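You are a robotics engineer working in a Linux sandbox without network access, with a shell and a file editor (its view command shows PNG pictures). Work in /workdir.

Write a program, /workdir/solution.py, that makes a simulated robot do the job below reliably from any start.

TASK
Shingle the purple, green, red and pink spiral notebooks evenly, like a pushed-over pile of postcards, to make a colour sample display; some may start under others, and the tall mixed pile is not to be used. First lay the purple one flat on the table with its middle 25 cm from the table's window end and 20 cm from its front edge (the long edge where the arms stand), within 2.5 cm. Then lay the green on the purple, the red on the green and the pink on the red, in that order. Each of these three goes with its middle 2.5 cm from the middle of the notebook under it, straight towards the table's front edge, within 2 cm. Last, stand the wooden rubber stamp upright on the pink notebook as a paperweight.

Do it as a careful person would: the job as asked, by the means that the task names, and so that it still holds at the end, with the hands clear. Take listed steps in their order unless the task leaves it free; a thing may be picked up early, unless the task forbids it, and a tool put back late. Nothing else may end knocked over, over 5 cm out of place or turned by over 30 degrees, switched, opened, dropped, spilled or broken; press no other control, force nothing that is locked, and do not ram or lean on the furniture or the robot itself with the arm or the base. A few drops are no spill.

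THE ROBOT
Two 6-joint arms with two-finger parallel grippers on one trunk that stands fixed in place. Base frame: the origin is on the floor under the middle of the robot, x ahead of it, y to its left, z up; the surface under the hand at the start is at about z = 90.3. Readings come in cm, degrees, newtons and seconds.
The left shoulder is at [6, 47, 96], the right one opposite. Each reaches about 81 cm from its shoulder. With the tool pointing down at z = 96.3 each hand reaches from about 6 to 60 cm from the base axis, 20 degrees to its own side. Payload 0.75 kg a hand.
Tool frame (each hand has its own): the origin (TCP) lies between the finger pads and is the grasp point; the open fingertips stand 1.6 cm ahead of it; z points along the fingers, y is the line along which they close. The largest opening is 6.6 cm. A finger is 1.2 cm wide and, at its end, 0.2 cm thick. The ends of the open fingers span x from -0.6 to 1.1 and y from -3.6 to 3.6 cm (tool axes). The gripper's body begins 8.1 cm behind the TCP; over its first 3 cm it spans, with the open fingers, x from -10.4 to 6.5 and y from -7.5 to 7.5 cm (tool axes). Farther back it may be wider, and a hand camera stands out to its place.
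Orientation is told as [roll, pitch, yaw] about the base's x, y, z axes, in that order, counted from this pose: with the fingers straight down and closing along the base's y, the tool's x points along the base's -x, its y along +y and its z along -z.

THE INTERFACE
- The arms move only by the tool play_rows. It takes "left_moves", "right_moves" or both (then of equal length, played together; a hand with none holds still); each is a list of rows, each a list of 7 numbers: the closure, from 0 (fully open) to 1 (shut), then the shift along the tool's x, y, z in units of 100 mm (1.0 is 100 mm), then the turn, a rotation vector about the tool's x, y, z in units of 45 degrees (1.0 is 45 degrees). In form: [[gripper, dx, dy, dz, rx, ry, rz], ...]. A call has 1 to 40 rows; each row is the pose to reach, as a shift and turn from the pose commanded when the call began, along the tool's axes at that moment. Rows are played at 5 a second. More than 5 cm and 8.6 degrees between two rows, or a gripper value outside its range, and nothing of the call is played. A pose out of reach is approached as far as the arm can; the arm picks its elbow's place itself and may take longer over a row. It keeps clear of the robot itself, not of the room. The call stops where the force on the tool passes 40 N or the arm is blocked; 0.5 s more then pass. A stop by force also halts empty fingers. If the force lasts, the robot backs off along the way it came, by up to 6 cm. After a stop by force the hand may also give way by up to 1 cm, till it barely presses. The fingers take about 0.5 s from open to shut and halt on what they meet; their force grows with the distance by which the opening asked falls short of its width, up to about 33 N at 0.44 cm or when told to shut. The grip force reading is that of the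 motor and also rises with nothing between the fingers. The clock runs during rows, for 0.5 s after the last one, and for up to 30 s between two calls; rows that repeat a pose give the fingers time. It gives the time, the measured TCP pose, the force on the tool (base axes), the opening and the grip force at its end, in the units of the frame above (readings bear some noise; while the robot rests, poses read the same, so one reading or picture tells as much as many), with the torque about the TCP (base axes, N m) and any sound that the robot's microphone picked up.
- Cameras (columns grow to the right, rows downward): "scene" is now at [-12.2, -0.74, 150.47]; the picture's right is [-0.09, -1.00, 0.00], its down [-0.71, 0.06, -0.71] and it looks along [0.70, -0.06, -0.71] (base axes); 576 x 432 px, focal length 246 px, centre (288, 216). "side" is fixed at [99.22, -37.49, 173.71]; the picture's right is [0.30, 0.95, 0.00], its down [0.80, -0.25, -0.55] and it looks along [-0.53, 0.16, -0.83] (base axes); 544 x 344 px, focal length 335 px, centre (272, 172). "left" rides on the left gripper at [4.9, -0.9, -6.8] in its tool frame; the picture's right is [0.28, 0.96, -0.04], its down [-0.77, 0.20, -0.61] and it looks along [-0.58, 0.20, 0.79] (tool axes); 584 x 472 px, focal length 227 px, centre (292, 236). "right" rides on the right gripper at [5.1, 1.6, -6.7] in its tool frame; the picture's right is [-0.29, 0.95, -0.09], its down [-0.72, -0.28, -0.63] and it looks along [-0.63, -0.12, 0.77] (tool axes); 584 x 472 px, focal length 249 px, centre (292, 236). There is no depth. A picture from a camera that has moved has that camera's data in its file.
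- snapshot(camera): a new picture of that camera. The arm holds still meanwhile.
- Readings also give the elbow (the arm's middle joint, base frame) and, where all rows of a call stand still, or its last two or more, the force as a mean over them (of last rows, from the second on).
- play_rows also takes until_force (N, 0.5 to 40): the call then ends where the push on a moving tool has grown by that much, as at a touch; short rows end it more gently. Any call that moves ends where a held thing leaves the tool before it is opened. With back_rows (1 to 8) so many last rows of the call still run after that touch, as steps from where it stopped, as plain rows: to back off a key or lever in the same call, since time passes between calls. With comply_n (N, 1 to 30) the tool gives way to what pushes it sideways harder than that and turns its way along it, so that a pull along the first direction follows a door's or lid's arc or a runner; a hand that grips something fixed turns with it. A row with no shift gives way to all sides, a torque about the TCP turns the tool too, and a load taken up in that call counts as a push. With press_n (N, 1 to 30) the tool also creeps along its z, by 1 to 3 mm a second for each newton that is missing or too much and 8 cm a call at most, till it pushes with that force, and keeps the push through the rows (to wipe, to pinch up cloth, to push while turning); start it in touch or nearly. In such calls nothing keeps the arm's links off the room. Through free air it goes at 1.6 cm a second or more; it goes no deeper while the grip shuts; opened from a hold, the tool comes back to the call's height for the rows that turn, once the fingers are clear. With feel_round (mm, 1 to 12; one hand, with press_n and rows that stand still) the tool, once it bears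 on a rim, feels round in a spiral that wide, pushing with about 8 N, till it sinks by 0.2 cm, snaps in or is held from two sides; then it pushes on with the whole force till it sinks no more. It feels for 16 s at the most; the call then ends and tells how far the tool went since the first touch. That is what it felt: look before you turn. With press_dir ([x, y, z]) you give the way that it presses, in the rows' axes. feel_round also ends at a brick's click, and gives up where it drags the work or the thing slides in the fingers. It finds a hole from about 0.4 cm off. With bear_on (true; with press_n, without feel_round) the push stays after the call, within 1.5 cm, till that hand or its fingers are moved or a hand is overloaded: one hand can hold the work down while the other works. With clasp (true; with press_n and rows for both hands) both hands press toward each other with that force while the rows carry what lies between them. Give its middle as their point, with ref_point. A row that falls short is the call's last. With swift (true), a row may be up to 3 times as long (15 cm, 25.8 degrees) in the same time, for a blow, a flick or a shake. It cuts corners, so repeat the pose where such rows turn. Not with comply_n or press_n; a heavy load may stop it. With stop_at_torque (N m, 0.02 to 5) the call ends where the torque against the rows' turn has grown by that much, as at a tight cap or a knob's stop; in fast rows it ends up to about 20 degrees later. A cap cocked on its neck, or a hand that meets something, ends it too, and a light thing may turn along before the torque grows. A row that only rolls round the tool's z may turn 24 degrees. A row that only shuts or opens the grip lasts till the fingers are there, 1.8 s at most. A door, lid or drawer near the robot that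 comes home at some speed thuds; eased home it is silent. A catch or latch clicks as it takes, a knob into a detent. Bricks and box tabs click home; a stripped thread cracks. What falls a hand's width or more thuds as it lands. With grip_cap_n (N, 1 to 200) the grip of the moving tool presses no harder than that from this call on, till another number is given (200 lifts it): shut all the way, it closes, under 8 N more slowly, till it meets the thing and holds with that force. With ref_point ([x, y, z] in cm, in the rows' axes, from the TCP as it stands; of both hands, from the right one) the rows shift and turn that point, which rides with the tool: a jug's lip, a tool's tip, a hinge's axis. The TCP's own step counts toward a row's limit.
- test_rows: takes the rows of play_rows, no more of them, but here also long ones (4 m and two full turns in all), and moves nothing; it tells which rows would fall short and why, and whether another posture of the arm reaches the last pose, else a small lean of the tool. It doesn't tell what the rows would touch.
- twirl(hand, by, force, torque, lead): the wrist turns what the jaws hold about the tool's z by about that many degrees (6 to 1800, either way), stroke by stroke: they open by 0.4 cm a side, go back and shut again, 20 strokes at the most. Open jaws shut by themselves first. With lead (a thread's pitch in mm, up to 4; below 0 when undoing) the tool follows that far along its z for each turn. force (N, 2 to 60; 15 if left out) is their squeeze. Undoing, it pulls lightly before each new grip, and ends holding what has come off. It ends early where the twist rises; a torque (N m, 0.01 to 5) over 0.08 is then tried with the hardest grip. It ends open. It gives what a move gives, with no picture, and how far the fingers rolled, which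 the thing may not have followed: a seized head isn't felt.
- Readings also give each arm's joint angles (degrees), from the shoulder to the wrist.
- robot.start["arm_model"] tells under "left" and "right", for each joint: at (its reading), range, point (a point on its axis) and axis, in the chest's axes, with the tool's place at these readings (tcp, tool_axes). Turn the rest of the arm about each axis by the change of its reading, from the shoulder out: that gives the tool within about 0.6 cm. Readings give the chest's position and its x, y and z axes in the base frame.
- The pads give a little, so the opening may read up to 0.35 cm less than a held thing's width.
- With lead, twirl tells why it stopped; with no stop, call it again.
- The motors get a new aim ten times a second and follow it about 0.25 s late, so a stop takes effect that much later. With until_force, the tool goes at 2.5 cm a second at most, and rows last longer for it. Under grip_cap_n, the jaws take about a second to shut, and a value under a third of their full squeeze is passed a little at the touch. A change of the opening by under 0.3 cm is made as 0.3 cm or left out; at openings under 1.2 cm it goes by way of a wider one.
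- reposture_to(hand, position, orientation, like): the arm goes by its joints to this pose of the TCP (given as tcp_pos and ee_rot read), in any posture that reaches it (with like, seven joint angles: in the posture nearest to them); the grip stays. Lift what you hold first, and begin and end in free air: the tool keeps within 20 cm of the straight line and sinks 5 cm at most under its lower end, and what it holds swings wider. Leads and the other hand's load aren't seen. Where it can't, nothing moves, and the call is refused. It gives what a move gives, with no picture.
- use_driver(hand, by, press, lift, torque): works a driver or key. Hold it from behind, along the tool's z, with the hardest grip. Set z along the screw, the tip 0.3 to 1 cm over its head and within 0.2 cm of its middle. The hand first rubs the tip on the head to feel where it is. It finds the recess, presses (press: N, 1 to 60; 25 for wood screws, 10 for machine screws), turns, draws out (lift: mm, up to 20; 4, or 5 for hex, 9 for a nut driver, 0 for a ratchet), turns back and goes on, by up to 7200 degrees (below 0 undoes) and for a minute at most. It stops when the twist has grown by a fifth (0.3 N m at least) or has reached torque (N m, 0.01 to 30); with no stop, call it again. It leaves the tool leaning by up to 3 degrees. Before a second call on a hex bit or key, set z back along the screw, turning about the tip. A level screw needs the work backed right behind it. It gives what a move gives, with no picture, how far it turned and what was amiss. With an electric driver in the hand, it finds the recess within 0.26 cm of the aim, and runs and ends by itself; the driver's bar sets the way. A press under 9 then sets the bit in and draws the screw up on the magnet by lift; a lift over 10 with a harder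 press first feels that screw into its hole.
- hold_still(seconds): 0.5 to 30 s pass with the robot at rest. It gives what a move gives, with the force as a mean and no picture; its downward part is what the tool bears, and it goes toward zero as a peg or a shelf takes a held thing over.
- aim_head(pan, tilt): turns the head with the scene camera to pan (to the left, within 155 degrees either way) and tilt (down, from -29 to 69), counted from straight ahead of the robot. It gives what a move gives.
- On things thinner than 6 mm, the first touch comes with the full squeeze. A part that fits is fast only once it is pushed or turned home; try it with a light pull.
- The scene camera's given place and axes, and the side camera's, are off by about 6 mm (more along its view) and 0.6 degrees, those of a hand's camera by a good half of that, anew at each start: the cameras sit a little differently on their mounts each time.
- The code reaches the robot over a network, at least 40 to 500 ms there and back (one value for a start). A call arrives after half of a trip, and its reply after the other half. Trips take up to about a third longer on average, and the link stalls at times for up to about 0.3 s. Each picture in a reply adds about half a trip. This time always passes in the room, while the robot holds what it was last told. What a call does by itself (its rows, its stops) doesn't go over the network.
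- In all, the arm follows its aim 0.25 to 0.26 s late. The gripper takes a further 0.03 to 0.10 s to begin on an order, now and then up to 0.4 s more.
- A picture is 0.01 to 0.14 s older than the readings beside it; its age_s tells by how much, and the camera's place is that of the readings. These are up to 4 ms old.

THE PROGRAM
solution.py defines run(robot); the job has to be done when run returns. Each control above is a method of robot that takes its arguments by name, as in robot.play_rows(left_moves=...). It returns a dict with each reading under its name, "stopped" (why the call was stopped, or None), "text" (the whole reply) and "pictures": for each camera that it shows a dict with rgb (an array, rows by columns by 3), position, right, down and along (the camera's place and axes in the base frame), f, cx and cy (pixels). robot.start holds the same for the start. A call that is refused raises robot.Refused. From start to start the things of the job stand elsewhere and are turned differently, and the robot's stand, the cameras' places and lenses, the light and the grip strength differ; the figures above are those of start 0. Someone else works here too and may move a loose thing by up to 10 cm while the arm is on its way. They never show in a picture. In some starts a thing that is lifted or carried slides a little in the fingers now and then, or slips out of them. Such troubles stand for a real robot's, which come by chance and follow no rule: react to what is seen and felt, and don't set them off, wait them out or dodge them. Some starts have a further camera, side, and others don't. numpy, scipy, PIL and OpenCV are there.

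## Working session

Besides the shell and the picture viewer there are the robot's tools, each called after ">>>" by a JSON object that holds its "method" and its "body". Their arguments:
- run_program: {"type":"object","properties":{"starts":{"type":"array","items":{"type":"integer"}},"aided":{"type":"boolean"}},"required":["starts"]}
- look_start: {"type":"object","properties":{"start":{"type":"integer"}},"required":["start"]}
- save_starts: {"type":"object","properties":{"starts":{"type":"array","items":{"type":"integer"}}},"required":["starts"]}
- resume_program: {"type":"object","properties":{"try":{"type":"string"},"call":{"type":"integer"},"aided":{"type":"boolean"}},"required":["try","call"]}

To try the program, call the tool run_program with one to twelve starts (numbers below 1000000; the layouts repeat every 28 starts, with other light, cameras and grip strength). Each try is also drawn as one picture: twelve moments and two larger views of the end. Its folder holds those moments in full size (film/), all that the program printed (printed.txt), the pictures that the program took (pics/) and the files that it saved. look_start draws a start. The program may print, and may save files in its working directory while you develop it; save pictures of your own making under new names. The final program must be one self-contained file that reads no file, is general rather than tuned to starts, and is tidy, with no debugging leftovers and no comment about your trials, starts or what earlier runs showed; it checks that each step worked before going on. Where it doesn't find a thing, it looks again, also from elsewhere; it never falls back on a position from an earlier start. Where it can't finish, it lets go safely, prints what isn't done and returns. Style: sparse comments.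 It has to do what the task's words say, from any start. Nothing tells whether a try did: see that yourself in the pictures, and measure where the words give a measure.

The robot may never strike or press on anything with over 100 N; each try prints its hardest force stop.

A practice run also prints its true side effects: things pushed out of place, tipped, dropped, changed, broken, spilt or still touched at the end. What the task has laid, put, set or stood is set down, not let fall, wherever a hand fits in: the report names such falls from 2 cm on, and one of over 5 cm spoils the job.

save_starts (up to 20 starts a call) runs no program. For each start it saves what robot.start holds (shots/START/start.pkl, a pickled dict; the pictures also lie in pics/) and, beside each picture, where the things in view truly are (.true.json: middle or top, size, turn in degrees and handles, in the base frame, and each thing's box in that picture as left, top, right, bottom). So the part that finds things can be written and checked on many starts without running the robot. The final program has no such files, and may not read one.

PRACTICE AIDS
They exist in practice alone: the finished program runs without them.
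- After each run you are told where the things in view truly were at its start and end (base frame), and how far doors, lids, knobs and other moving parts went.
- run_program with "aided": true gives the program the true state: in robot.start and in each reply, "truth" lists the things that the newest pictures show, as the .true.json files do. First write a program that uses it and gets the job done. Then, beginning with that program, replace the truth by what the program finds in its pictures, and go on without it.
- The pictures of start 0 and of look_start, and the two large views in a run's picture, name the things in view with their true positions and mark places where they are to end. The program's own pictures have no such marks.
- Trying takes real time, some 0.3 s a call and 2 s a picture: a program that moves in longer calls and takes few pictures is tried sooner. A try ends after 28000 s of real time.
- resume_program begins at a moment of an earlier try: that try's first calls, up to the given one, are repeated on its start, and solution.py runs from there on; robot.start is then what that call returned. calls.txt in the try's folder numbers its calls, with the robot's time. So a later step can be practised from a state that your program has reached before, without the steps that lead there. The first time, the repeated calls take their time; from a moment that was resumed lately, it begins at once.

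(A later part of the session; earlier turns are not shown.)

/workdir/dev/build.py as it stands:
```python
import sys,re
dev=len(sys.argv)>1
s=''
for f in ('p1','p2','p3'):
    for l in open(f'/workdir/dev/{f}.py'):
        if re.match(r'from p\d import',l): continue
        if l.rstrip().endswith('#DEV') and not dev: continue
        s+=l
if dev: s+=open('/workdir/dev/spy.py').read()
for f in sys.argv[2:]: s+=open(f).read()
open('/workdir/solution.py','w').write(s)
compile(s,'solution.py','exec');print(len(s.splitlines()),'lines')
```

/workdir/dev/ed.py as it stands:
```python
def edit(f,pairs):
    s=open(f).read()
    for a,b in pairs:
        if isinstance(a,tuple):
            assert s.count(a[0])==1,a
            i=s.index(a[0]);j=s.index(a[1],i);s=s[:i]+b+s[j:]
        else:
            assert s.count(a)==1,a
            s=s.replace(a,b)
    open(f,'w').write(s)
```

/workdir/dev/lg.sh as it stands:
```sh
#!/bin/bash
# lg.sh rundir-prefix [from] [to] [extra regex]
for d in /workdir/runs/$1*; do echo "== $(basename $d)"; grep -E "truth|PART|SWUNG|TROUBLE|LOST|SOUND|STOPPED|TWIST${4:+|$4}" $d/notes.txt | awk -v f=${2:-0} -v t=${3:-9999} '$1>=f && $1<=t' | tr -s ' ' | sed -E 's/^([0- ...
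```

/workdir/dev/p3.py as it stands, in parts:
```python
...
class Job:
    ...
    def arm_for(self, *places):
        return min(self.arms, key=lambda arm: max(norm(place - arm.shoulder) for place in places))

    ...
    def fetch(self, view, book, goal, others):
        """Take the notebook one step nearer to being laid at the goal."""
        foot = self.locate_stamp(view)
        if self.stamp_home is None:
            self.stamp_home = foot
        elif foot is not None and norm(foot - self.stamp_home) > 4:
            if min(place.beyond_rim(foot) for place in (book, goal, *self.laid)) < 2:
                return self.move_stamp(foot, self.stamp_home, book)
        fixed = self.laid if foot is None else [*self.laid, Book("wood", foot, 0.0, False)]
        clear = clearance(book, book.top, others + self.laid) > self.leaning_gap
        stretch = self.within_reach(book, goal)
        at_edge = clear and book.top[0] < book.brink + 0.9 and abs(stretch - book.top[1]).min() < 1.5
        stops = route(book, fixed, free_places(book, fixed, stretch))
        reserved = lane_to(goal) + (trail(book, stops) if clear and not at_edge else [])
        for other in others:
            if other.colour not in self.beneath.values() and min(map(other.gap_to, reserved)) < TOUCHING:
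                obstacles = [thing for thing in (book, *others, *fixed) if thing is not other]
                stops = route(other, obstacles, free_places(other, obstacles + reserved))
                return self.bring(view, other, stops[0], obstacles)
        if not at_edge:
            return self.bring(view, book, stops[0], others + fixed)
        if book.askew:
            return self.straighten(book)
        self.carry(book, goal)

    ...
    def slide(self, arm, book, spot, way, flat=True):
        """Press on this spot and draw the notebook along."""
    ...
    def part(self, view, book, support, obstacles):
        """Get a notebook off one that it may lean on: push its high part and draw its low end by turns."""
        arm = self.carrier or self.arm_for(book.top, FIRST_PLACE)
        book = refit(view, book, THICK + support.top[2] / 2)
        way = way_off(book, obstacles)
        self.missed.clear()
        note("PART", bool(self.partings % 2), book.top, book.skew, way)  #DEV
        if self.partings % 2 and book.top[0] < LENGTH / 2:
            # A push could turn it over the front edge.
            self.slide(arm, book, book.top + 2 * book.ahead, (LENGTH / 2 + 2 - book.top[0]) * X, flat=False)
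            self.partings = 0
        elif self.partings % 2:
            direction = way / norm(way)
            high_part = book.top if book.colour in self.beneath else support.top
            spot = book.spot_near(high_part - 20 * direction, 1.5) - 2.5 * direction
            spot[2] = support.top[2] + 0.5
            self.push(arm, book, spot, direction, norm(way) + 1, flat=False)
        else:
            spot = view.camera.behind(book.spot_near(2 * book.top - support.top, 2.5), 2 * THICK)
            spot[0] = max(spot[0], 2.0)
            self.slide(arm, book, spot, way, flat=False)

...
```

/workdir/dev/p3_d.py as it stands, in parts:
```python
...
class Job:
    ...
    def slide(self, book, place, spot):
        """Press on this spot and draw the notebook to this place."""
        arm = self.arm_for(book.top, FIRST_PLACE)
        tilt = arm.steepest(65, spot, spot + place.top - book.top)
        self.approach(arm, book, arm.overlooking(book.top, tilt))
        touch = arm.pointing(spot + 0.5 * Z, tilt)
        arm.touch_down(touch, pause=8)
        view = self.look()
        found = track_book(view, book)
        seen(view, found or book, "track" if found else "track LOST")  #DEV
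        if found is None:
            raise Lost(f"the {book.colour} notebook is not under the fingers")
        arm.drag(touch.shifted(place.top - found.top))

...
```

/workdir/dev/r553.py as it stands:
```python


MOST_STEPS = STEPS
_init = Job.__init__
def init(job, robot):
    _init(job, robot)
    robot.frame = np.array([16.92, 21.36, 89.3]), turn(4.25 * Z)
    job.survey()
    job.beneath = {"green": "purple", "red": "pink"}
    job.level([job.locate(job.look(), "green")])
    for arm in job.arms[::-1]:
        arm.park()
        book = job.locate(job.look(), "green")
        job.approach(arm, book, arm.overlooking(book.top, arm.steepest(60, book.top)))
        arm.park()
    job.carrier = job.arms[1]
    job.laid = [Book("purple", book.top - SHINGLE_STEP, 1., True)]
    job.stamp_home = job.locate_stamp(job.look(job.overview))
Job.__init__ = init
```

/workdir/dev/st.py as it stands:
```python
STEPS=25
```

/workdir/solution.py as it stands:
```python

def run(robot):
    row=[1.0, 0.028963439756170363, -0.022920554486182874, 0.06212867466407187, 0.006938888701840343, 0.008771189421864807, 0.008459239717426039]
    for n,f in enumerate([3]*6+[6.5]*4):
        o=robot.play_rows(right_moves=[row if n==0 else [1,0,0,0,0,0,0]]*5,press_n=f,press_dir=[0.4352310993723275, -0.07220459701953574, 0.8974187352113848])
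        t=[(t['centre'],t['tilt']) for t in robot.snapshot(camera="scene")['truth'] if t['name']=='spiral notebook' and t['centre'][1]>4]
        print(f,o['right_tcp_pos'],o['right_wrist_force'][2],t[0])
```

>>> {"method": "resume_program", "body": {"try": "052_start553", "call": 221, "aided": true}}

```text
start 553: the program ran to its end; ended at 307 s after 20 calls; force stops 0; side effects: none; picture: runs/053_start553/film.png
truly, at the start (base frame, cm): spiral notebook middle [31.7, -15.9, 90.4], turned -86.0 degrees; packing table window end top [46.7, -1.5, 89.3], turned -86.0 degrees; spiral notebook middle [33.2, -15.8, 89.6], turned -86.0 degrees; spiral notebook middle [29.7, 11.0, 90.4], turned -86.0 degrees; spiral notebook middle [31.1, 11.5, 89.6], turned -86.0 degrees; rubber stamp middle [52.2, 2.5, 93.2], turned 131.0 degrees; notebook cover middle [29.7, 11.2, 90.8], turned to -0.0 degrees (shut 0.0, open 185.0); notebook cover middle [31.2, 11.3, 90.0], turned to -0.0 degrees (shut 0.0, open 185.0); notebook cover middle [31.7, -15.7, 90.8], turned to -0.0 degrees (shut 0.0, open 185.0); notebook cover middle [33.2, -15.6, 90.0], turned to -0.0 degrees (shut 0.0, open 185.0); wire nippers middle [55.7, -32.2, 89.8], turned -73.0 degrees; tape end middle [33.6, -49.1, 99.8], its own corners [[29.1, -48.2, 98.1], [29.3, -50.6, 98.1], [37.9, -50.0, 101.8], [37.8, -47.6, 101.8]], 100% lying open; tape reel middle [38.9, -48.7, 96.6], turned to 0.1 degrees (shut 0.0, open 360.0); tape dispenser middle [36.9, -48.9, 93.9], turned -86.0 degrees; nipper handle middle [55.5, -36.3, 89.8], turned to -0.0 degrees (shut 0.0, open 16.0)
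truly, at the end (base frame, cm): spiral notebook middle [39.1, -2.5, 89.6], turned -81.0 degrees; packing table window end top [46.7, -1.5, 89.3], turned -86.0 degrees; spiral notebook middle [36.9, -2.8, 90.4], turned -82.0 degrees; spiral notebook middle [29.9, 15.9, 90.4], turned -11.0 degrees; spiral notebook middle [32.4, 12.7, 89.6], turned -83.0 degrees; rubber stamp middle [52.2, 2.5, 93.2], turned 131.0 degrees; notebook cover middle [29.7, 15.9, 90.8], turned to -0.0 degrees (shut 0.0, open 185.0); notebook cover middle [32.4, 12.5, 90.0], turned to -0.0 degrees (shut 0.0, open 185.0); notebook cover middle [36.9, -2.6, 90.8], turned to -0.0 degrees (shut 0.0, open 185.0); notebook cover middle [39.1, -2.3, 90.0], turned to -0.0 degrees (shut 0.0, open 185.0)
truly, parts that move: notebook cover turns from 0 (shut) to 185 (open) degrees: -0 at the start, -0 to -0 on the way, -0 at the end; notebook cover turns from 0 (shut) to 185 (open) degrees: -0 at the start, -0 to -0 on the way, -0 at the end; notebook cover turns from 0 (shut) to 185 (open) degrees: -0 at the start, -0 to -0 on the way, -0 at the end; notebook cover turns from 0 (shut) to 185 (open) degrees: -0 at the start, -0 to -0 on the way, -0 at the end; tape reel turns from 0 (shut) to 360 (open) degrees: 0.1 at the start, 0.1 to 0.1 on the way, 0.1 at the end; nipper handle turns from 0 (shut) to 16 (open) degrees: -0 at the start, -0 to -0 on the way, -0 at the end; notebook cover turns from 0 (shut) to 185 (open) degrees: -0 at the start, -0 to -0 on the way, -0 at the end; notebook cover turns from 0 (shut) to 185 (open) degrees: -0 at the start, -0 to -0 on the way, -0 at the end
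3 [19.52, 9.96, 92.37] 6.9 ([23.7, 11.4, 90.2], 5)
3 [19.51, 9.95, 91.87] 6.3 ([29.9, 15.9, 90.4], 0)
3 [19.5, 9.94, 91.41] 9.0 ([29.9, 15.9, 90.4], 0)
3 [19.5, 9.94, 91.41] 9.4 ([29.9, 15.9, 90.4], 0)
3 [19.5, 9.94, 91.41] 8.4 ([29.9, 15.9, 90.4], 0)
3 [19.5, 9.94, 91.41] 10.0 ([29.9, 15.9, 90.4], 0)
6.5 [19.51, 9.95, 91.4] 12.7 ([29.9, 15.9, 90.4], 0)
6.5 [19.51, 9.95, 91.4] 11.2 ([29.9, 15.9, 90.4], 0)
6.5 [19.51, 9.95, 91.4] 12.3 ([29.9, 15.9, 90.4], 0)
6.5 [19.51, 9.95, 91.4] 11.5 ([29.9, 15.9, 90.4], 0)
```

```bash
cd /workdir/dev; python3 - <<'E'
from ed import edit
edit('p3.py',[('''        if self.partings % 2 and book.top[0] < LENGTH / 2:
            # A push could turn it over the front edge.
            self.slide(arm, book, book.top + 2 * book.ahead, (LENGTH / 2 + 2 - book.top[0]) * X, flat=False)
''','''        if self.partings % 2 and book.top[0] < 5:
            # A push could turn it over the front edge.
            self.slide(arm, book, book.top + 2 * book.ahead, (13 - book.top[0]) * X, flat=False)
'''),
('''        arm = self.carrier or self.arm_for(book.top, FIRST_PLACE)
        book = refit''','''        arm = self.arm_for(book.top, FIRST_PLACE)
        arm = arm if arm.true_mount else self.carrier or arm
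        book = refit''')])
E
python3 build.py dev st.py res.py r553.py
```

```text
1441 lines
```

>>> {"method": "resume_program", "body": {"try": "049_start553", "call": 162, "aided": true}}

```text
start 553: the program ran to its end; ended at 439 s after 160 calls; force stops 0; side effects: none; picture: runs/054_start553/film.png
truly, at the start (base frame, cm): spiral notebook middle [31.7, -15.9, 90.4], turned -86.0 degrees; packing table window end top [46.7, -1.5, 89.3], turned -86.0 degrees; spiral notebook middle [33.2, -15.8, 89.6], turned -86.0 degrees; spiral notebook middle [29.7, 11.0, 90.4], turned -86.0 degrees; spiral notebook middle [31.1, 11.5, 89.6], turned -86.0 degrees; rubber stamp middle [52.2, 2.5, 93.2], turned 131.0 degrees; notebook cover middle [29.7, 11.2, 90.8], turned to -0.0 degrees (shut 0.0, open 185.0); notebook cover middle [31.2, 11.3, 90.0], turned to -0.0 degrees (shut 0.0, open 185.0); notebook cover middle [31.7, -15.7, 90.8], turned to -0.0 degrees (shut 0.0, open 185.0); notebook cover middle [33.2, -15.6, 90.0], turned to -0.0 degrees (shut 0.0, open 185.0); wire nippers middle [55.7, -32.2, 89.8], turned -73.0 degrees; tape end middle [33.6, -49.1, 99.8], its own corners [[29.1, -48.2, 98.1], [29.3, -50.6, 98.1], [37.9, -50.0, 101.8], [37.8, -47.6, 101.8]], 100% lying open; tape reel middle [38.9, -48.7, 96.6], turned to 0.1 degrees (shut 0.0, open 360.0); tape dispenser middle [36.9, -48.9, 93.9], turned -86.0 degrees; nipper handle middle [55.5, -36.3, 89.8], turned to -0.0 degrees (shut 0.0, open 16.0)
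truly, at the end (base frame, cm): spiral notebook middle [39.1, -2.5, 89.6], turned -81.0 degrees; packing table window end top [46.7, -1.5, 89.3], turned -86.0 degrees; spiral notebook middle [37.0, -2.8, 90.4], turned -82.0 degrees; spiral notebook middle [34.4, -2.9, 91.2], turned -88.0 degrees; spiral notebook middle [31.9, -2.7, 92.0], turned -86.0 degrees; rubber stamp middle [34.0, -2.4, 96.4], turned 115.0 degrees; tape end middle [33.6, -49.1, 99.8], its own corners [[29.1, -48.2, 98.1], [29.3, -50.6, 98.1], [37.9, -50.0, 101.8], [37.8, -47.6, 101.8]], 100% lying open; tape reel middle [38.9, -48.7, 96.6], turned to 0.1 degrees (shut 0.0, open 360.0); tape dispenser middle [36.9, -48.9, 93.9], turned -86.0 degrees; nipper handle middle [55.5, -36.3, 89.8], turned to -0.0 degrees (shut 0.0, open 16.0); wire nippers middle [55.7, -32.2, 89.8], turned -73.0 degrees; notebook cover middle [60.1, -50.0, 94.0], turned to -0.0 degrees (shut 0.0, open 185.0); spiral notebook middle [60.1, -49.8, 93.6], turned -79.0 degrees; notebook cover middle [60.0, -50.5, 93.2], turned to -0.0 degrees (shut 0.0, open 185.0); spiral notebook middle [60.0, -50.6, 92.8], turned -79.0 degrees; notebook cover middle [58.8, -56.7, 94.8], turned to -0.0 degrees (shut 0.0, open 185.0)
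truly, parts that move: notebook cover turns from 0 (shut) to 185 (open) degrees: -0 at the start, -0 to -0 on the way, -0 at the end; notebook cover turns from 0 (shut) to 185 (open) degrees: -0 at the start, -0 to -0 on the way, -0 at the end; notebook cover turns from 0 (shut) to 185 (open) degrees: -0 at the start, -0 to -0 on the way, -0 at the end; notebook cover turns from 0 (shut) to 185 (open) degrees: -0 at the start, -0 to -0 on the way, -0 at the end; tape reel turns from 0 (shut) to 360 (open) degrees: 0.1 at the start, 0.1 to 0.1 on the way, 0.1 at the end; nipper handle turns from 0 (shut) to 16 (open) degrees: -0 at the start, -0 to -0 on the way, -0 at the end; notebook cover turns from 0 (shut) to 185 (open) degrees: -0 at the start, -0 to -0 on the way, -0 at the end; notebook cover turns from 0 (shut) to 185 (open) degrees: -0 at the start, -0 to -0 on the way, -0 at the end
Done.
```

>>> {"method": "resume_program", "body": {"try": "048_start553", "call": 185, "aided": true}}

```text
start 553: the program ran to its end; ended at 803 s after 411 calls; force stops 0; side effects: notebook red is still touched; picture: runs/055_start553/film.png
truly, at the start (base frame, cm): spiral notebook middle [31.7, -15.9, 90.4], turned -86.0 degrees; packing table window end top [46.7, -1.5, 89.3], turned -86.0 degrees; spiral notebook middle [33.2, -15.8, 89.6], turned -86.0 degrees; spiral notebook middle [29.7, 11.0, 90.4], turned -86.0 degrees; spiral notebook middle [31.1, 11.5, 89.6], turned -86.0 degrees; rubber stamp middle [52.2, 2.5, 93.2], turned 131.0 degrees; notebook cover middle [29.7, 11.2, 90.8], turned to -0.0 degrees (shut 0.0, open 185.0); notebook cover middle [31.2, 11.3, 90.0], turned to -0.0 degrees (shut 0.0, open 185.0); notebook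 cover middle [31.7, -15.7, 90.8], turned to -0.0 degrees (shut 0.0, open 185.0); notebook cover middle [33.2, -15.6, 90.0], turned to -0.0 degrees (shut 0.0, open 185.0); wire nippers middle [55.7, -32.2, 89.8], turned -73.0 degrees; tape end middle [33.6, -49.1, 99.8], its own corners [[29.1, -48.2, 98.1], [29.3, -50.6, 98.1], [37.9, -50.0, 101.8], [37.8, -47.6, 101.8]], 100% lying open; tape reel middle [38.9, -48.7, 96.6], turned to 0.1 degrees (shut 0.0, open 360.0); tape dispenser middle [36.9, -48.9, 93.9], turned -86.0 degrees; nipper handle middle [55.5, -36.3, 89.8], turned to -0.0 degrees (shut 0.0, open 16.0)
truly, at the end (base frame, cm): spiral notebook middle [39.5, -2.5, 89.6], turned -81.0 degrees; packing table window end top [46.7, -1.5, 89.3], turned -86.0 degrees; spiral notebook middle [37.5, -2.9, 90.4], turned -83.0 degrees; spiral notebook middle [13.0, 10.3, 86.8], turned -86.0 degrees; spiral notebook middle [52.8, -31.7, 89.6], turned -87.0 degrees; rubber stamp middle [52.2, 2.5, 93.2], turned 131.0 degrees; tape end middle [33.6, -49.1, 99.8], its own corners [[29.1, -48.2, 98.1], [29.3, -50.6, 98.1], [37.9, -50.0, 101.8], [37.8, -47.6, 101.8]], 100% lying open; tape reel middle [38.9, -48.7, 96.6], turned to 0.1 degrees (shut 0.0, open 360.0); tape dispenser middle [36.9, -48.9, 93.9], turned -86.0 degrees; notebook cover middle [52.8, -31.9, 90.0], turned to -0.0 degrees (shut 0.0, open 185.0); wire nippers middle [57.6, -36.8, 89.8], turned -75.0 degrees; nipper handle middle [57.3, -40.9, 89.8], turned to -0.0 degrees (shut 0.0, open 16.0); notebook cover middle [60.1, -50.0, 94.0], turned to -0.0 degrees (shut 0.0, open 185.0); spiral notebook middle [60.1, -49.8, 93.6], turned -79.0 degrees; notebook cover middle [60.0, -50.5, 93.2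], turned to -0.0 degrees (shut 0.0, open 185.0); notebook cover middle [58.8, -56.7, 94.8], turned to -0.0 degrees (shut 0.0, open 185.0)
truly, parts that move: notebook cover turns from 0 (shut) to 185 (open) degrees: -0 at the start, -0 to -0 on the way, -0 at the end; notebook cover turns from 0 (shut) to 185 (open) degrees: -0 at the start, -0 to -0 on the way, -0 at the end; notebook cover turns from 0 (shut) to 185 (open) degrees: -0 at the start, -0 to -0 on the way, -0 at the end; notebook cover turns from 0 (shut) to 185 (open) degrees: -0 at the start, -0 to -0 on the way, -0 at the end; tape reel turns from 0 (shut) to 360 (open) degrees: 0.1 at the start, 0.1 to 0.1 on the way, 0.1 at the end; nipper handle turns from 0 (shut) to 16 (open) degrees: -0 at the start, -0 to -0 on the way, -0 at the end; notebook cover turns from 0 (shut) to 185 (open) degrees: -0 at the start, -0 to -0 on the way, -0 at the end; notebook cover turns from 0 (shut) to 185 (open) degrees: -0 at the start, -0 to -0 on the way, -0 at the end
Setback: the left arm stopped: out of reach
Setback: the left arm stopped: out of reach
Setback: the left arm stopped: out of reach
Not done: laying the red notebook, laying the pink notebook, standing the stamp on top.
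```

```bash
cd /workdir/dev; bash lg.sh 054 10 110 | cut -c1-900; bash lg.sh 055 10 130 | cut -c1-1200
```

```text
== 054_start553
17 PARTT [-0.0 1. 0.]|23 s[2.5 -10.2 1.1] y1|27 s[12.2 -10.7 1.] y1 t6 s[19.5 -9.7 0.3] y3|27 PARTT [-2. -0.0 -0.]|51 s[10.5 -10.7 0.9] y3 t5|51 PARTF [-4.9 -0.3 -0.]|61 s[5.7 -10.5 0.3] y2|68 s[5.9 -10.7 0.3] y2|72 s[2.4 -9.9 0.3] y2|83 s[3.3 -25.4 6.1] y-1 t10|87 s[11.8 -25.2 6.1] y-0 t25|95 s[15.5 -25.4 1.9] y-3|103 s[19.7 -9.9 0.3] y3|107 s[2.1 -9.1 0.3] y2
== 055_start553
21 PARTT [0.2 -8.5 -0.]|27 s[3.2 -10.3 1.1] y1|31 s[12.2 -9.8 1.1] y1 t7 s[18.4 -8.3 0.3] y3|31 PARTT [-5. -0.1 -0.]|64 s[8. -10.2 0.8] y4 t4|64 PARTF [-2.9 -0.2 -0.]|74 s[5.4 -9.8 0.3] y4|84 s[19.5 -26.9 0.3] y18 s[17.6 -27.5 1.1] y18 s[-2.6 -10.8 -1.7] y-0 t40 s[4.2 -21.9 0.3] y-4|84 PARTT [0.1 1.9 -0.]|96 s[25.1 -28.7 0.3] y2 s[23. -28.8 1.1] y2 s[12.8 -22.1 0.3] y-5|96 PARTT [-6.9 0.6 -0.]|129 s[-2.9 -10.8 -1.9] y-0 t38|129 PARTF [-6.9 0.5 -0.]
```

```bash
cd /workdir/dev; python3 - <<'E'
from ed import edit
edit('p3.py',[('min(map(other.gap_to, reserved)) < TOUCHING:','min(map(other.gap_to, reserved)) < self.leaning_gap:')])
E
python3 build.py; python3 t41.py 400 | cut -c1-260; python3 build.py dev st.py res.py r553.py
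```

```text
1286 lines
189 3 True [  5.2 -24.9] 32 pile -39.0 st [ 32.7 -23.3] [('p', 'pu', -1.1)] Pp[ 13.1 -37.7] p[  2.6 -37.8] S
238 3 True [ 16.3 -12. ] -71 pile -39.0 st [ 41.2 -20.8] [('p', 'gr', -1.3), ('p', 're', -1.1)] p[  2.3 -12.5] p[  2.3 -12.5] p[  2.3 -27. ] S Pp[ 10.1 -12.6] p[ 2.6 -9.5] p[  2.6 -37.6] S
252 3 True [  3.5 -11.6] -24 pile -39.0 st [ 33.5 -40.8] [('p', 're', -1.2)] p[  2.6 -11. ] p[  2.6 -33. ] S Pp[  2.9 -34.9]
291 3 True [  5.1 -20.7] -21 pile -11.0 st [ 37.1 -29.1] [('p', 're', -1.1)] Pp[  8.1 -12.7] p[ 2.6 -9.5] p[  2.6 -35.8] S
4 of 400 time 0.06201973285273032 [  0  27 129 153  51  16   9   0   3   1   1   1   0   0   1   3   3   1   0   0   0   1]
1441 lines
```

>>> {"method": "resume_program", "body": {"try": "048_start553", "call": 185, "aided": true}}

```text
start 553: the program ran to its end; ended at 479 s after 172 calls; force stops 0; side effects: none; picture: runs/056_start553/film.png
truly, at the start (base frame, cm): spiral notebook middle [31.7, -15.9, 90.4], turned -86.0 degrees; packing table window end top [46.7, -1.5, 89.3], turned -86.0 degrees; spiral notebook middle [33.2, -15.8, 89.6], turned -86.0 degrees; spiral notebook middle [29.7, 11.0, 90.4], turned -86.0 degrees; spiral notebook middle [31.1, 11.5, 89.6], turned -86.0 degrees; rubber stamp middle [52.2, 2.5, 93.2], turned 131.0 degrees; notebook cover middle [29.7, 11.2, 90.8], turned to -0.0 degrees (shut 0.0, open 185.0); notebook cover middle [31.2, 11.3, 90.0], turned to -0.0 degrees (shut 0.0, open 185.0); notebook cover middle [31.7, -15.7, 90.8], turned to -0.0 degrees (shut 0.0, open 185.0); notebook cover middle [33.2, -15.6, 90.0], turned to -0.0 degrees (shut 0.0, open 185.0); wire nippers middle [55.7, -32.2, 89.8], turned -73.0 degrees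; tape end middle [33.6, -49.1, 99.8], its own corners [[29.1, -48.2, 98.1], [29.3, -50.6, 98.1], [37.9, -50.0, 101.8], [37.8, -47.6, 101.8]], 100% lying open; tape reel middle [38.9, -48.7, 96.6], turned to 0.1 degrees (shut 0.0, open 360.0); tape dispenser middle [36.9, -48.9, 93.9], turned -86.0 degrees; nipper handle middle [55.5, -36.3, 89.8], turned to -0.0 degrees (shut 0.0, open 16.0)
truly, at the end (base frame, cm): spiral notebook middle [38.4, -2.3, 89.6], turned -80.0 degrees; packing table window end top [46.7, -1.5, 89.3], turned -86.0 degrees; spiral notebook middle [36.4, -2.8, 90.4], turned -80.0 degrees; spiral notebook middle [33.6, -2.8, 91.2], turned -88.0 degrees; spiral notebook middle [31.3, -2.7, 92.0], turned -87.0 degrees; rubber stamp middle [33.8, -2.4, 96.4], turned 114.0 degrees; tape end middle [33.6, -49.1, 99.8], its own corners [[29.1, -48.2, 98.1], [29.3, -50.6, 98.1], [37.9, -50.0, 101.8], [37.8, -47.6, 101.8]], 100% lying open; tape reel middle [38.9, -48.7, 96.6], turned to 0.1 degrees (shut 0.0, open 360.0); tape dispenser middle [36.9, -48.9, 93.9], turned -86.0 degrees; wire nippers middle [55.7, -32.2, 89.8], turned -73.0 degrees; nipper handle middle [55.5, -36.3, 89.8], turned to -0.0 degrees (shut 0.0, open 16.0); notebook cover middle [60.1, -50.0, 94.0], turned to -0.0 degrees (shut 0.0, open 185.0); spiral notebook middle [60.1, -49.8, 93.6], turned -79.0 degrees; notebook cover middle [60.0, -50.5, 93.2], turned to -0.0 degrees (shut 0.0, open 185.0); spiral notebook middle [60.0, -50.6, 92.8], turned -79.0 degrees; notebook cover middle [59.9, -50.3, 92.4], turned to -0.0 degrees (shut 0.0, open 185.0)
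truly, parts that move: notebook cover turns from 0 (shut) to 185 (open) degrees: -0 at the start, -0 to -0 on the way, -0 at the end; notebook cover turns from 0 (shut) to 185 (open) degrees: -0 at the start, -0 to -0 on the way, -0 at the end; notebook cover turns from 0 (shut) to 185 (open) degrees: -0 at the start, -0 to -0 on the way, -0 at the end; notebook cover turns from 0 (shut) to 185 (open) degrees: -0 at the start, -0 to -0 on the way, -0 at the end; tape reel turns from 0 (shut) to 360 (open) degrees: 0.1 at the start, 0.1 to 0.1 on the way, 0.1 at the end; nipper handle turns from 0 (shut) to 16 (open) degrees: -0 at the start, -0 to -0 on the way, -0 at the end; notebook cover turns from 0 (shut) to 185 (open) degrees: -0 at the start, -0 to -0 on the way, -0 at the end; notebook cover turns from 0 (shut) to 185 (open) degrees: -0 at the start, -0 to -0 on the way, -0 at the end
Done.
```

```bash
cd /workdir/dev; for f in p1 p2 p3; do cp $f.py ${f}_h.py; done; python3 build.py dev
```

```text
1410 lines
```

>>> {"method": "run_program", "body": {"starts": [544,553,712,713,714,715,716,717,718,719,720,721], "aided": true}}

```text
start 544: the program ran to its end; ended at 363 s after 261 calls; force stops 0; side effects: none; picture: runs/057_start544/film.png
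truly, at the start (base frame, cm): spiral notebook middle [41.1, -20.6, 91.2], turned -85.0 degrees; packing table window end top [55.9, -6.1, 90.1], turned -85.0 degrees; spiral notebook middle [42.6, -20.5, 90.4], turned -85.0 degrees; spiral notebook middle [38.8, 6.3, 91.2], turned -85.0 degrees; spiral notebook middle [40.2, 6.7, 90.4], turned -85.0 degrees; rubber stamp middle [61.4, -25.7, 94.0], turned -145.0 degrees; notebook cover middle [38.7, 6.4, 91.6], turned to -0.0 degrees (shut 0.0, open 185.0); notebook cover middle [41.1, -20.5, 91.6], turned to -0.0 degrees (shut 0.0, open 185.0); notebook cover middle [42.6, -20.3, 90.8], turned to -0.0 degrees (shut 0.0, open 185.0); notebook cover middle [40.2, 6.6, 90.8], turned to -0.0 degrees (shut 0.0, open 185.0); tape end middle [43.3, -53.8, 100.7], its own corners [[38.8, -53.0, 99.0], [39.0, -55.4, 99.0], [47.7, -54.7, 102.6], [47.5, -52.3, 102.6]], 100% lying open; tape reel middle [48.6, -53.4, 97.4], turned to 0.1 degrees (shut 0.0, open 360.0); tape dispenser middle [46.6, -53.6, 94.7], turned -85.0 degrees; wire nippers middle [63.3, -42.4, 90.6], turned -99.0 degrees; nipper handle middle [61.3, -46.1, 90.6], turned to -0.0 degrees (shut 0.0, open 16.0); spiral notebook middle [69.8, -54.3, 94.4], turned -79.0 degrees
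truly, at the end (base frame, cm): spiral notebook middle [47.3, -7.1, 90.4], turned -84.0 degrees; packing table window end top [55.9, -6.1, 90.1], turned -85.0 degrees; spiral notebook middle [45.6, -7.3, 91.2], turned -83.0 degrees; spiral notebook middle [43.2, -7.7, 92.0], turned -82.0 degrees; spiral notebook middle [40.8, -7.7, 92.8], turned -82.0 degrees; rubber stamp middle [42.0, -7.9, 97.2], turned -119.0 degrees; tape reel middle [48.6, -53.4, 97.4], turned to 0.1 degrees (shut 0.0, open 360.0); tape dispenser middle [46.6, -53.6, 94.7], turned -85.0 degrees; notebook cover middle [40.8, -7.8, 93.2], turned to -0.0 degrees (shut 0.0, open 185.0); nipper handle middle [61.3, -46.1, 90.6], turned to -0.0 degrees (shut 0.0, open 16.0); wire nippers middle [63.3, -42.4, 90.6], turned -99.0 degrees; notebook cover middle [43.1, -7.5, 92.4], turned to -0.0 degrees (shut 0.0, open 185.0); notebook cover middle [45.6, -7.1, 91.6], turned to -0.0 degrees (shut 0.0, open 185.0); notebook cover middle [47.2, -6.9, 90.8], turned to -0.0 degrees (shut 0.0, open 185.0)
truly, parts that move: notebook cover turns from 0 (shut) to 185 (open) degrees: -0 at the start, -0 to -0 on the way, -0 at the end; notebook cover turns from 0 (shut) to 185 (open) degrees: -0 at the start, -0 to -0 on the way, -0 at the end; notebook cover turns from 0 (shut) to 185 (open) degrees: -0 at the start, -0 to -0 on the way, -0 at the end; notebook cover turns from 0 (shut) to 185 (open) degrees: -0 at the start, -0 to -0 on the way, -0 at the end; tape reel turns from 0 (shut) to 360 (open) degrees: 0.1 at the start, 0.1 to 0.1 on the way, 0.1 at the end; nipper handle turns from 0 (shut) to 16 (open) degrees: -0 at the start, -0 to -0 on the way, -0 at the end; notebook cover turns from 0 (shut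) to 185 (open) degrees: -0 at the start, -0 to -0 on the way, -0 at the end; notebook cover turns from 0 (shut) to 185 (open) degrees: -0 at the start, -0 to -0 on the way, -0 at the end
Done.

start 553: the program ran to its end; ended at 338 s after 252 calls; force stops 0; side effects: none; picture: runs/057_start553/film.png
truly, at the start (base frame, cm): spiral notebook middle [31.7, -15.9, 90.4], turned -86.0 degrees; packing table window end top [46.7, -1.5, 89.3], turned -86.0 degrees; spiral notebook middle [33.2, -15.8, 89.6], turned -86.0 degrees; spiral notebook middle [29.7, 11.0, 90.4], turned -86.0 degrees; spiral notebook middle [31.1, 11.5, 89.6], turned -86.0 degrees; rubber stamp middle [52.2, 2.5, 93.2], turned 131.0 degrees; notebook cover middle [29.7, 11.2, 90.8], turned to -0.0 degrees (shut 0.0, open 185.0); notebook cover middle [31.2, 11.3, 90.0], turned to -0.0 degrees (shut 0.0, open 185.0); notebook cover middle [31.7, -15.7, 90.8], turned to -0.0 degrees (shut 0.0, open 185.0); notebook cover middle [33.2, -15.6, 90.0], turned to -0.0 degrees (shut 0.0, open 185.0); wire nippers middle [55.7, -32.2, 89.8], turned -73.0 degrees; tape end middle [33.6, -49.1, 99.8], its own corners [[29.1, -48.2, 98.1], [29.3, -50.6, 98.1], [37.9, -50.0, 101.8], [37.8, -47.6, 101.8]], 100% lying open; tape reel middle [38.9, -48.7, 96.6], turned to 0.1 degrees (shut 0.0, open 360.0); tape dispenser middle [36.9, -48.9, 93.9], turned -86.0 degrees; nipper handle middle [55.5, -36.3, 89.8], turned to -0.0 degrees (shut 0.0, open 16.0)
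truly, at the end (base frame, cm): spiral notebook middle [38.8, -2.4, 89.6], turned -82.0 degrees; packing table window end top [46.7, -1.5, 89.3], turned -86.0 degrees; spiral notebook middle [36.6, -2.9, 90.4], turned -80.0 degrees; spiral notebook middle [33.9, -2.8, 91.2], turned -89.0 degrees; spiral notebook middle [31.5, -2.6, 92.0], turned -87.0 degrees; rubber stamp middle [33.8, -2.3, 96.4], turned 115.0 degrees; tape end middle [33.6, -49.1, 99.8], its own corners [[29.1, -48.2, 98.1], [29.3, -50.6, 98.1], [37.9, -50.0, 101.8], [37.8, -47.6, 101.8]], 100% lying open; tape reel middle [38.9, -48.7, 96.6], turned to 0.1 degrees (shut 0.0, open 360.0); tape dispenser middle [36.9, -48.9, 93.9], turned -86.0 degrees; nipper handle middle [55.5, -36.3, 89.8], turned to -0.0 degrees (shut 0.0, open 16.0); wire nippers middle [55.7, -32.2, 89.8], turned -73.0 degrees; notebook cover middle [60.1, -50.0, 94.0], turned to -0.0 degrees (shut 0.0, open 185.0); spiral notebook middle [60.1, -49.8, 93.6], turned -79.0 degrees; notebook cover middle [60.0, -50.5, 93.2], turned to -0.0 degrees (shut 0.0, open 185.0); notebook cover middle [58.8, -56.7, 94.8], turned to -0.0 degrees (shut 0.0, open 185.0); spiral notebook middle [60.0, -50.6, 92.8], turned -79.0 degrees
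truly, parts that move: notebook cover turns from 0 (shut) to 185 (open) degrees: -0 at the start, -0 to -0 on the way, -0 at the end; notebook cover turns from 0 (shut) to 185 (open) degrees: -0 at the start, -0 to -0 on the way, -0 at the end; notebook cover turns from 0 (shut) to 185 (open) degrees: -0 at the start, -0 to -0 on the way, -0 at the end; notebook cover turns from 0 (shut) to 185 (open) degrees: -0 at the start, -0 to -0 on the way, -0 at the end; tape reel turns from 0 (shut) to 360 (open) degrees: 0.1 at the start, 0.1 to 0.1 on the way, 0.1 at the end; nipper handle turns from 0 (shut) to 16 (open) degrees: -0 at the start, -0 to -0 on the way, -0 at the end; notebook cover turns from 0 (shut) to 185 (open) degrees: -0 at the start, -0 to -0 on the way, -0 at the end; notebook cover turns from 0 (shut) to 185 (open) degrees: -0 at the start, -0 to -0 on the way, -0 at the end
Done.

start 712: the program ran to its end; ended at 341 s after 251 calls; force stops 0; side effects: none; picture: runs/057_start712/film.png
truly, at the start (base frame, cm): spiral notebook middle [41.1, -20.6, 91.2], turned -85.0 degrees; packing table window end top [55.9, -6.1, 90.1], turned -85.0 degrees; spiral notebook middle [42.6, -20.5, 90.4], turned -85.0 degrees; spiral notebook middle [38.8, 6.3, 91.2], turned -85.0 degrees; spiral notebook middle [40.2, 6.7, 90.4], turned -85.0 degrees; rubber stamp middle [61.4, -25.7, 94.0], turned -145.0 degrees; notebook cover middle [41.1, -20.5, 91.6], turned to -0.0 degrees (shut 0.0, open 185.0); notebook cover middle [42.6, -20.3, 90.8], turned to -0.0 degrees (shut 0.0, open 185.0); notebook cover middle [38.7, 6.4, 91.6], turned to -0.0 degrees (shut 0.0, open 185.0); notebook cover middle [40.2, 6.6, 90.8], turned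 to -0.0 degrees (shut 0.0, open 185.0); tape end middle [43.3, -53.8, 100.7], its own corners [[38.8, -53.0, 99.0], [39.0, -55.4, 99.0], [47.7, -54.7, 102.6], [47.5, -52.3, 102.6]], 100% lying open; tape reel middle [48.6, -53.4, 97.4], turned to 0.1 degrees (shut 0.0, open 360.0); tape dispenser middle [46.6, -53.6, 94.7], turned -85.0 degrees; wire nippers middle [63.3, -42.4, 90.6], turned -99.0 degrees; nipper handle middle [61.3, -46.1, 90.6], turned to -0.0 degrees (shut 0.0, open 16.0); marker pen middle [72.7, -7.7, 91.0], turned -8.0 degrees
truly, at the end (base frame, cm): spiral notebook middle [48.1, -7.4, 90.4], turned -83.0 degrees; packing table window end top [55.9, -6.1, 90.1], turned -85.0 degrees; spiral notebook middle [45.4, -7.8, 91.2], turned -84.0 degrees; spiral notebook middle [42.9, -8.0, 92.0], turned -82.0 degrees; spiral notebook middle [40.7, -7.9, 92.8], turned -80.0 degrees; rubber stamp middle [43.1, -8.0, 97.2], turned -119.0 degrees; tape reel middle [48.6, -53.4, 97.4], turned to 0.1 degrees (shut 0.0, open 360.0); tape dispenser middle [46.6, -53.6, 94.7], turned -85.0 degrees; notebook cover middle [40.8, -8.1, 93.2], turned to -0.0 degrees (shut 0.0, open 185.0); notebook cover middle [42.9, -7.8, 92.4], turned to -0.0 degrees (shut 0.0, open 185.0); nipper handle middle [61.3, -46.1, 90.6], turned to -0.0 degrees (shut 0.0, open 16.0); wire nippers middle [63.3, -42.4, 90.6], turned -99.0 degrees; notebook cover middle [45.4, -7.7, 91.6], turned to -0.0 degrees (shut 0.0, open 185.0); notebook cover middle [48.0, -7.2, 90.8], turned to -0.0 degrees (shut 0.0, open 185.0)
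truly, parts that move: notebook cover turns from 0 (shut) to 185 (open) degrees: -0 at the start, -0 to -0 on the way, -0 at the end; notebook cover turns from 0 (shut) to 185 (open) degrees: -0 at the start, -0 to -0 on the way, -0 at the end; notebook cover turns from 0 (shut) to 185 (open) degrees: -0 at the start, -0 to -0 on the way, -0 at the end; notebook cover turns from 0 (shut) to 185 (open) degrees: -0 at the start, -0 to -0 on the way, -0 at the end; tape reel turns from 0 (shut) to 360 (open) degrees: 0.1 at the start, 0.1 to 0.1 on the way, 0.1 at the end; nipper handle turns from 0 (shut) to 16 (open) degrees: -0 at the start, -0 to -0 on the way, -0 at the end; notebook cover turns from 0 (shut) to 185 (open) degrees: -0 at the start, -0 to -0 on the way, -0 at the end; notebook cover turns from 0 (shut) to 185 (open) degrees: -0 at the start, -0 to -0 on the way, -0 at the end
Done.

start 713: the program ran to its end; ended at 332 s after 230 calls; force stops 0; side effects: none; picture: runs/057_start713/film.png
truly, at the start (base frame, cm): spiral notebook middle [36.4, -23.8, 90.4], turned -94.0 degrees; packing table window end top [53.3, -11.8, 89.3], turned -94.0 degrees; spiral notebook middle [37.9, -23.9, 89.6], turned -94.0 degrees; spiral notebook middle [38.3, 3.1, 90.4], turned -94.0 degrees; spiral notebook middle [39.8, 3.4, 89.6], turned -94.0 degrees; rubber stamp middle [61.6, -30.1, 93.2], turned 45.0 degrees; notebook cover middle [38.3, 3.3, 90.8], turned to -0.0 degrees (shut 0.0, open 185.0); notebook cover middle [39.8, 3.2, 90.0], turned to -0.0 degrees (shut 0.0, open 185.0); tape end middle [33.4, -56.9, 99.8], its own corners [[29.1, -55.4, 98.1], [28.9, -57.8, 98.1], [37.6, -58.5, 101.8], [37.8, -56.1, 101.8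]], 100% lying open; tape reel middle [38.8, -57.3, 96.6], turned to 0.1 degrees (shut 0.0, open 360.0); notebook cover middle [36.4, -23.6, 90.8], turned to -0.0 degrees (shut 0.0, open 185.0); notebook cover middle [37.9, -23.8, 90.0], turned to -0.0 degrees (shut 0.0, open 185.0); tape dispenser middle [36.8, -57.2, 93.9], turned -94.0 degrees; nipper handle middle [56.4, -46.4, 89.8], turned to -0.0 degrees (shut 0.0, open 16.0); wire nippers middle [59.5, -43.7, 89.8], turned -120.0 degrees; notebook cover middle [59.5, -61.7, 94.0], turned to -0.0 degrees (shut 0.0, open 185.0)
truly, at the end (base frame, cm): spiral notebook middle [44.8, -10.1, 89.6], turned -93.0 degrees; packing table window end top [53.3, -11.8, 89.3], turned -94.0 degrees; spiral notebook middle [42.7, -9.6, 90.4], turned -94.0 degrees; spiral notebook middle [40.2, -9.7, 91.2], turned -92.0 degrees; spiral notebook middle [37.7, -9.3, 92.0], turned -93.0 degrees; rubber stamp middle [40.0, -9.9, 96.4], turned 74.0 degrees; tape end middle [33.4, -56.9, 99.8], its own corners [[29.1, -55.4, 98.1], [28.9, -57.8, 98.1], [37.6, -58.5, 101.8], [37.8, -56.1, 101.8]], 100% lying open; tape reel middle [38.8, -57.3, 96.6], turned to 0.1 degrees (shut 0.0, open 360.0); tape dispenser middle [36.8, -57.2, 93.9], turned -94.0 degrees; nipper handle middle [56.4, -46.4, 89.8], turned to -0.0 degrees (shut 0.0, open 16.0); wire nippers middle [59.5, -43.7, 89.8], turned -120.0 degrees; notebook cover middle [37.6, -9.5, 92.4], turned to -0.0 degrees (shut 0.0, open 185.0); notebook cover middle [40.3, -9.5, 91.6], turned to -0.0 degrees (shut 0.0, open 185.0); notebook cover middle [59.5, -61.7, 94.0], turned to -0.0 degrees (shut 0.0, open 185.0); spiral notebook middle [59.5, -61.5, 93.6], turned -88.0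 degrees; notebook cover middle [59.3, -62.1, 93.2], turned to -0.0 degrees (shut 0.0, open 185.0)
truly, parts that move: notebook cover turns from 0 (shut) to 185 (open) degrees: -0 at the start, -0 to -0 on the way, -0 at the end; notebook cover turns from 0 (shut) to 185 (open) degrees: -0 at the start, -0 to -0 on the way, -0 at the end; tape reel turns from 0 (shut) to 360 (open) degrees: 0.1 at the start, 0.1 to 0.1 on the way, 0.1 at the end; notebook cover turns from 0 (shut) to 185 (open) degrees: -0 at the start, -0 to -0 on the way, -0 at the end; notebook cover turns from 0 (shut) to 185 (open) degrees: -0 at the start, -0 to -0 on the way, -0 at the end; nipper handle turns from 0 (shut) to 16 (open) degrees: -0 at the start, -0 to -0 on the way, -0 at the end; notebook cover turns from 0 (shut) to 185 (open) degrees: -0 at the start, -0 to -0 on the way, -0 at the end; notebook cover turns from 0 (shut) to 185 (open) degrees: -0 at the start, -0 to -0 on the way, -0 at the end
Done.

start 714: the program ran to its end; ended at 402 s after 225 calls; force stops 0; side effects: none; picture: runs/057_start714/film.png
truly, at the start (base frame, cm): spiral notebook middle [39.4, -21.0, 90.8], turned -89.0 degrees; packing table window end top [55.2, -7.5, 89.7], turned -89.0 degrees; spiral notebook middle [40.9, -20.9, 90.0], turned -89.0 degrees; spiral notebook middle [38.9, 6.0, 90.8], turned -89.0 degrees; spiral notebook middle [40.4, 6.4, 90.0], turned -89.0 degrees; rubber stamp middle [58.8, -13.4, 93.6], turned 33.0 degrees; notebook cover middle [39.4, -20.8, 91.2], turned to -0.0 degrees (shut 0.0, open 185.0); notebook cover middle [40.9, -20.8, 90.4], turned to -0.0 degrees (shut 0.0, open 185.0); notebook cover middle [38.9, 6.2,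 91.2], turned to -0.0 degrees (shut 0.0, open 185.0); notebook cover middle [40.4, 6.2, 90.4], turned to -0.0 degrees (shut 0.0, open 185.0); tape end middle [39.4, -54.2, 100.2], its own corners [[35.0, -53.1, 98.5], [35.0, -55.5, 98.5], [43.7, -55.4, 102.2], [43.7, -53.0, 102.2]], 100% lying open; tape reel middle [44.8, -54.1, 97.0], turned to 0.1 degrees (shut 0.0, open 360.0); tape dispenser middle [42.8, -54.2, 94.3], turned -89.0 degrees; wire nippers middle [60.5, -45.3, 90.2], turned -100.0 degrees; nipper handle middle [58.5, -48.9, 90.2], turned to -0.0 degrees (shut 0.0, open 16.0)
truly, at the end (base frame, cm): spiral notebook middle [47.1, -7.6, 90.0], turned -88.0 degrees; packing table window end top [55.2, -7.5, 89.7], turned -89.0 degrees; spiral notebook middle [45.3, -7.7, 90.8], turned -90.0 degrees; spiral notebook middle [42.6, -7.8, 91.6], turned -87.0 degrees; spiral notebook middle [39.6, -7.7, 92.4], turned -87.0 degrees; rubber stamp middle [41.9, -8.2, 96.7], turned 47.0 degrees; tape end middle [39.4, -54.2, 100.2], its own corners [[35.0, -53.1, 98.5], [35.0, -55.5, 98.5], [43.7, -55.4, 102.2], [43.7, -53.0, 102.2]], 100% lying open; tape reel middle [44.8, -54.1, 97.0], turned to 0.1 degrees (shut 0.0, open 360.0); tape dispenser middle [42.8, -54.2, 94.3], turned -89.0 degrees; nipper handle middle [58.5, -48.9, 90.2], turned to -0.0 degrees (shut 0.0, open 16.0); wire nippers middle [60.5, -45.3, 90.2], turned -100.0 degrees; notebook cover middle [39.6, -7.8, 92.8], turned to -0.0 degrees (shut 0.0, open 185.0); notebook cover middle [42.6, -7.6, 92.0], turned to -0.0 degrees (shut 0.0, open 185.0); notebook cover middle [45.3, -7.6, 91.2], turned to -0.0 degrees (shut 0.0, open 185.0); notebook cover middle [47.1, -7.5, 90.4], turned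 to -0.0 degrees (shut 0.0, open 185.0); notebook cover middle [65.9, -56.6, 94.4], turned to -0.0 degrees (shut 0.0, open 185.0)
truly, parts that move: notebook cover turns from 0 (shut) to 185 (open) degrees: -0 at the start, -0 to -0 on the way, -0 at the end; notebook cover turns from 0 (shut) to 185 (open) degrees: -0 at the start, -0 to -0 on the way, -0 at the end; notebook cover turns from 0 (shut) to 185 (open) degrees: -0 at the start, -0 to -0 on the way, -0 at the end; notebook cover turns from 0 (shut) to 185 (open) degrees: -0 at the start, -0 to -0 on the way, -0 at the end; tape reel turns from 0 (shut) to 360 (open) degrees: 0.1 at the start, 0.1 to 0.1 on the way, 0.1 at the end; nipper handle turns from 0 (shut) to 16 (open) degrees: -0 at the start, -0 to -0 on the way, -0 at the end; notebook cover turns from 0 (shut) to 185 (open) degrees: -0 at the start, -0 to -0 on the way, -0 at the end; notebook cover turns from 0 (shut) to 185 (open) degrees: -0 at the start, -0 to -0 on the way, -0 at the end
Done.

start 715: the program ran to its end; ended at 320 s after 224 calls; force stops 0; side effects: none; picture: runs/057_start715/film.png
truly, at the start (base frame, cm): spiral notebook middle [37.2, -17.6, 90.9], turned -86.0 degrees; packing table window end top [52.1, -3.3, 89.7], turned -86.0 degrees; spiral notebook middle [38.7, -17.5, 90.1], turned -86.0 degrees; spiral notebook middle [35.1, 9.3, 90.9], turned -86.0 degrees; spiral notebook middle [36.6, 9.7, 90.1], turned -86.0 degrees; rubber stamp middle [64.9, -15.7, 93.6], turned 79.0 degrees; notebook cover middle [37.2, -17.5, 91.3], turned to -0.0 degrees (shut 0.0, open 185.0); notebook cover middle [35.1, 9.4, 91.3], turned to -0.0 degrees (shut 0.0, open 185.0); notebook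 cover middle [38.7, -17.4, 90.5], turned to -0.0 degrees (shut 0.0, open 185.0); notebook cover middle [36.6, 9.6, 90.5], turned to -0.0 degrees (shut 0.0, open 185.0); tape end middle [39.1, -50.8, 100.3], its own corners [[34.6, -50.0, 98.6], [34.8, -52.4, 98.6], [43.5, -51.7, 102.3], [43.3, -49.3, 102.3]], 100% lying open; tape reel middle [44.4, -50.5, 97.1], turned to 0.1 degrees (shut 0.0, open 360.0); tape dispenser middle [42.4, -50.6, 94.3], turned -86.0 degrees; ink pad middle [66.4, 3.5, 90.5], turned -111.0 degrees; wire nippers middle [67.5, -37.9, 90.2], turned -89.0 degrees
truly, at the end (base frame, cm): spiral notebook middle [44.7, -4.2, 90.1], turned -83.0 degrees; packing table window end top [52.1, -3.3, 89.7], turned -86.0 degrees; spiral notebook middle [42.3, -4.5, 90.9], turned -84.0 degrees; spiral notebook middle [39.6, -4.9, 91.7], turned -84.0 degrees; spiral notebook middle [37.3, -4.7, 92.5], turned -85.0 degrees; rubber stamp middle [39.1, -5.2, 96.8], turned 103.0 degrees; tape end middle [39.1, -50.8, 100.3], its own corners [[34.6, -50.0, 98.6], [34.8, -52.4, 98.6], [43.5, -51.7, 102.3], [43.3, -49.3, 102.3]], 100% lying open; tape reel middle [44.4, -50.5, 97.1], turned to 0.1 degrees (shut 0.0, open 360.0); tape dispenser middle [42.4, -50.6, 94.3], turned -86.0 degrees; notebook cover middle [37.3, -4.8, 92.9], turned to -0.0 degrees (shut 0.0, open 185.0); notebook cover middle [39.6, -4.7, 92.1], turned to -0.0 degrees (shut 0.0, open 185.0); notebook cover middle [65.6, -51.7, 94.5], turned to -0.0 degrees (shut 0.0, open 185.0); wrapping film sheet middle [43.1, -74.5, 89.8], its own corners [[29.7, -58.2, 89.8], [30.8, -91.6, 89.8], [56.4, -90.8, 89.8], [55.3, -57.4, 89.8]], 100% lying open; spiral notebook middle [65.6, -51.5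, 94.1], turned -79.0 degrees; wrapping film sheet middle [43.2, -74.6, 89.8], its own corners [[29.7, -58.4, 89.8], [31.1, -91.8, 89.8], [56.6, -90.8, 89.8], [55.3, -57.4, 89.8]], 100% lying open; notebook cover middle [65.5, -52.2, 93.7], turned to -0.0 degrees (shut 0.0, open 185.0)
truly, parts that move: notebook cover turns from 0 (shut) to 185 (open) degrees: -0 at the start, -0 to -0 on the way, -0 at the end; notebook cover turns from 0 (shut) to 185 (open) degrees: -0 at the start, -0 to -0 on the way, -0 at the end; notebook cover turns from 0 (shut) to 185 (open) degrees: -0 at the start, -0 to -0 on the way, -0 at the end; notebook cover turns from 0 (shut) to 185 (open) degrees: -0 at the start, -0 to -0 on the way, -0 at the end; tape reel turns from 0 (shut) to 360 (open) degrees: 0.1 at the start, 0.1 to 0.1 on the way, 0.1 at the end; notebook cover turns from 0 (shut) to 185 (open) degrees: -0 at the start, -0 to -0 on the way, -0 at the end; nipper handle turns from 0 (shut) to 16 (open) degrees: -0 at the start, -0 to -0 on the way, -0 at the end; notebook cover turns from 0 (shut) to 185 (open) degrees: -0 at the start, -0 to -0 on the way, -0 at the end
Done.

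start 716: the program ran to its end; ended at 327 s after 227 calls; force stops 0; side effects: none; picture: runs/057_start716/film.png
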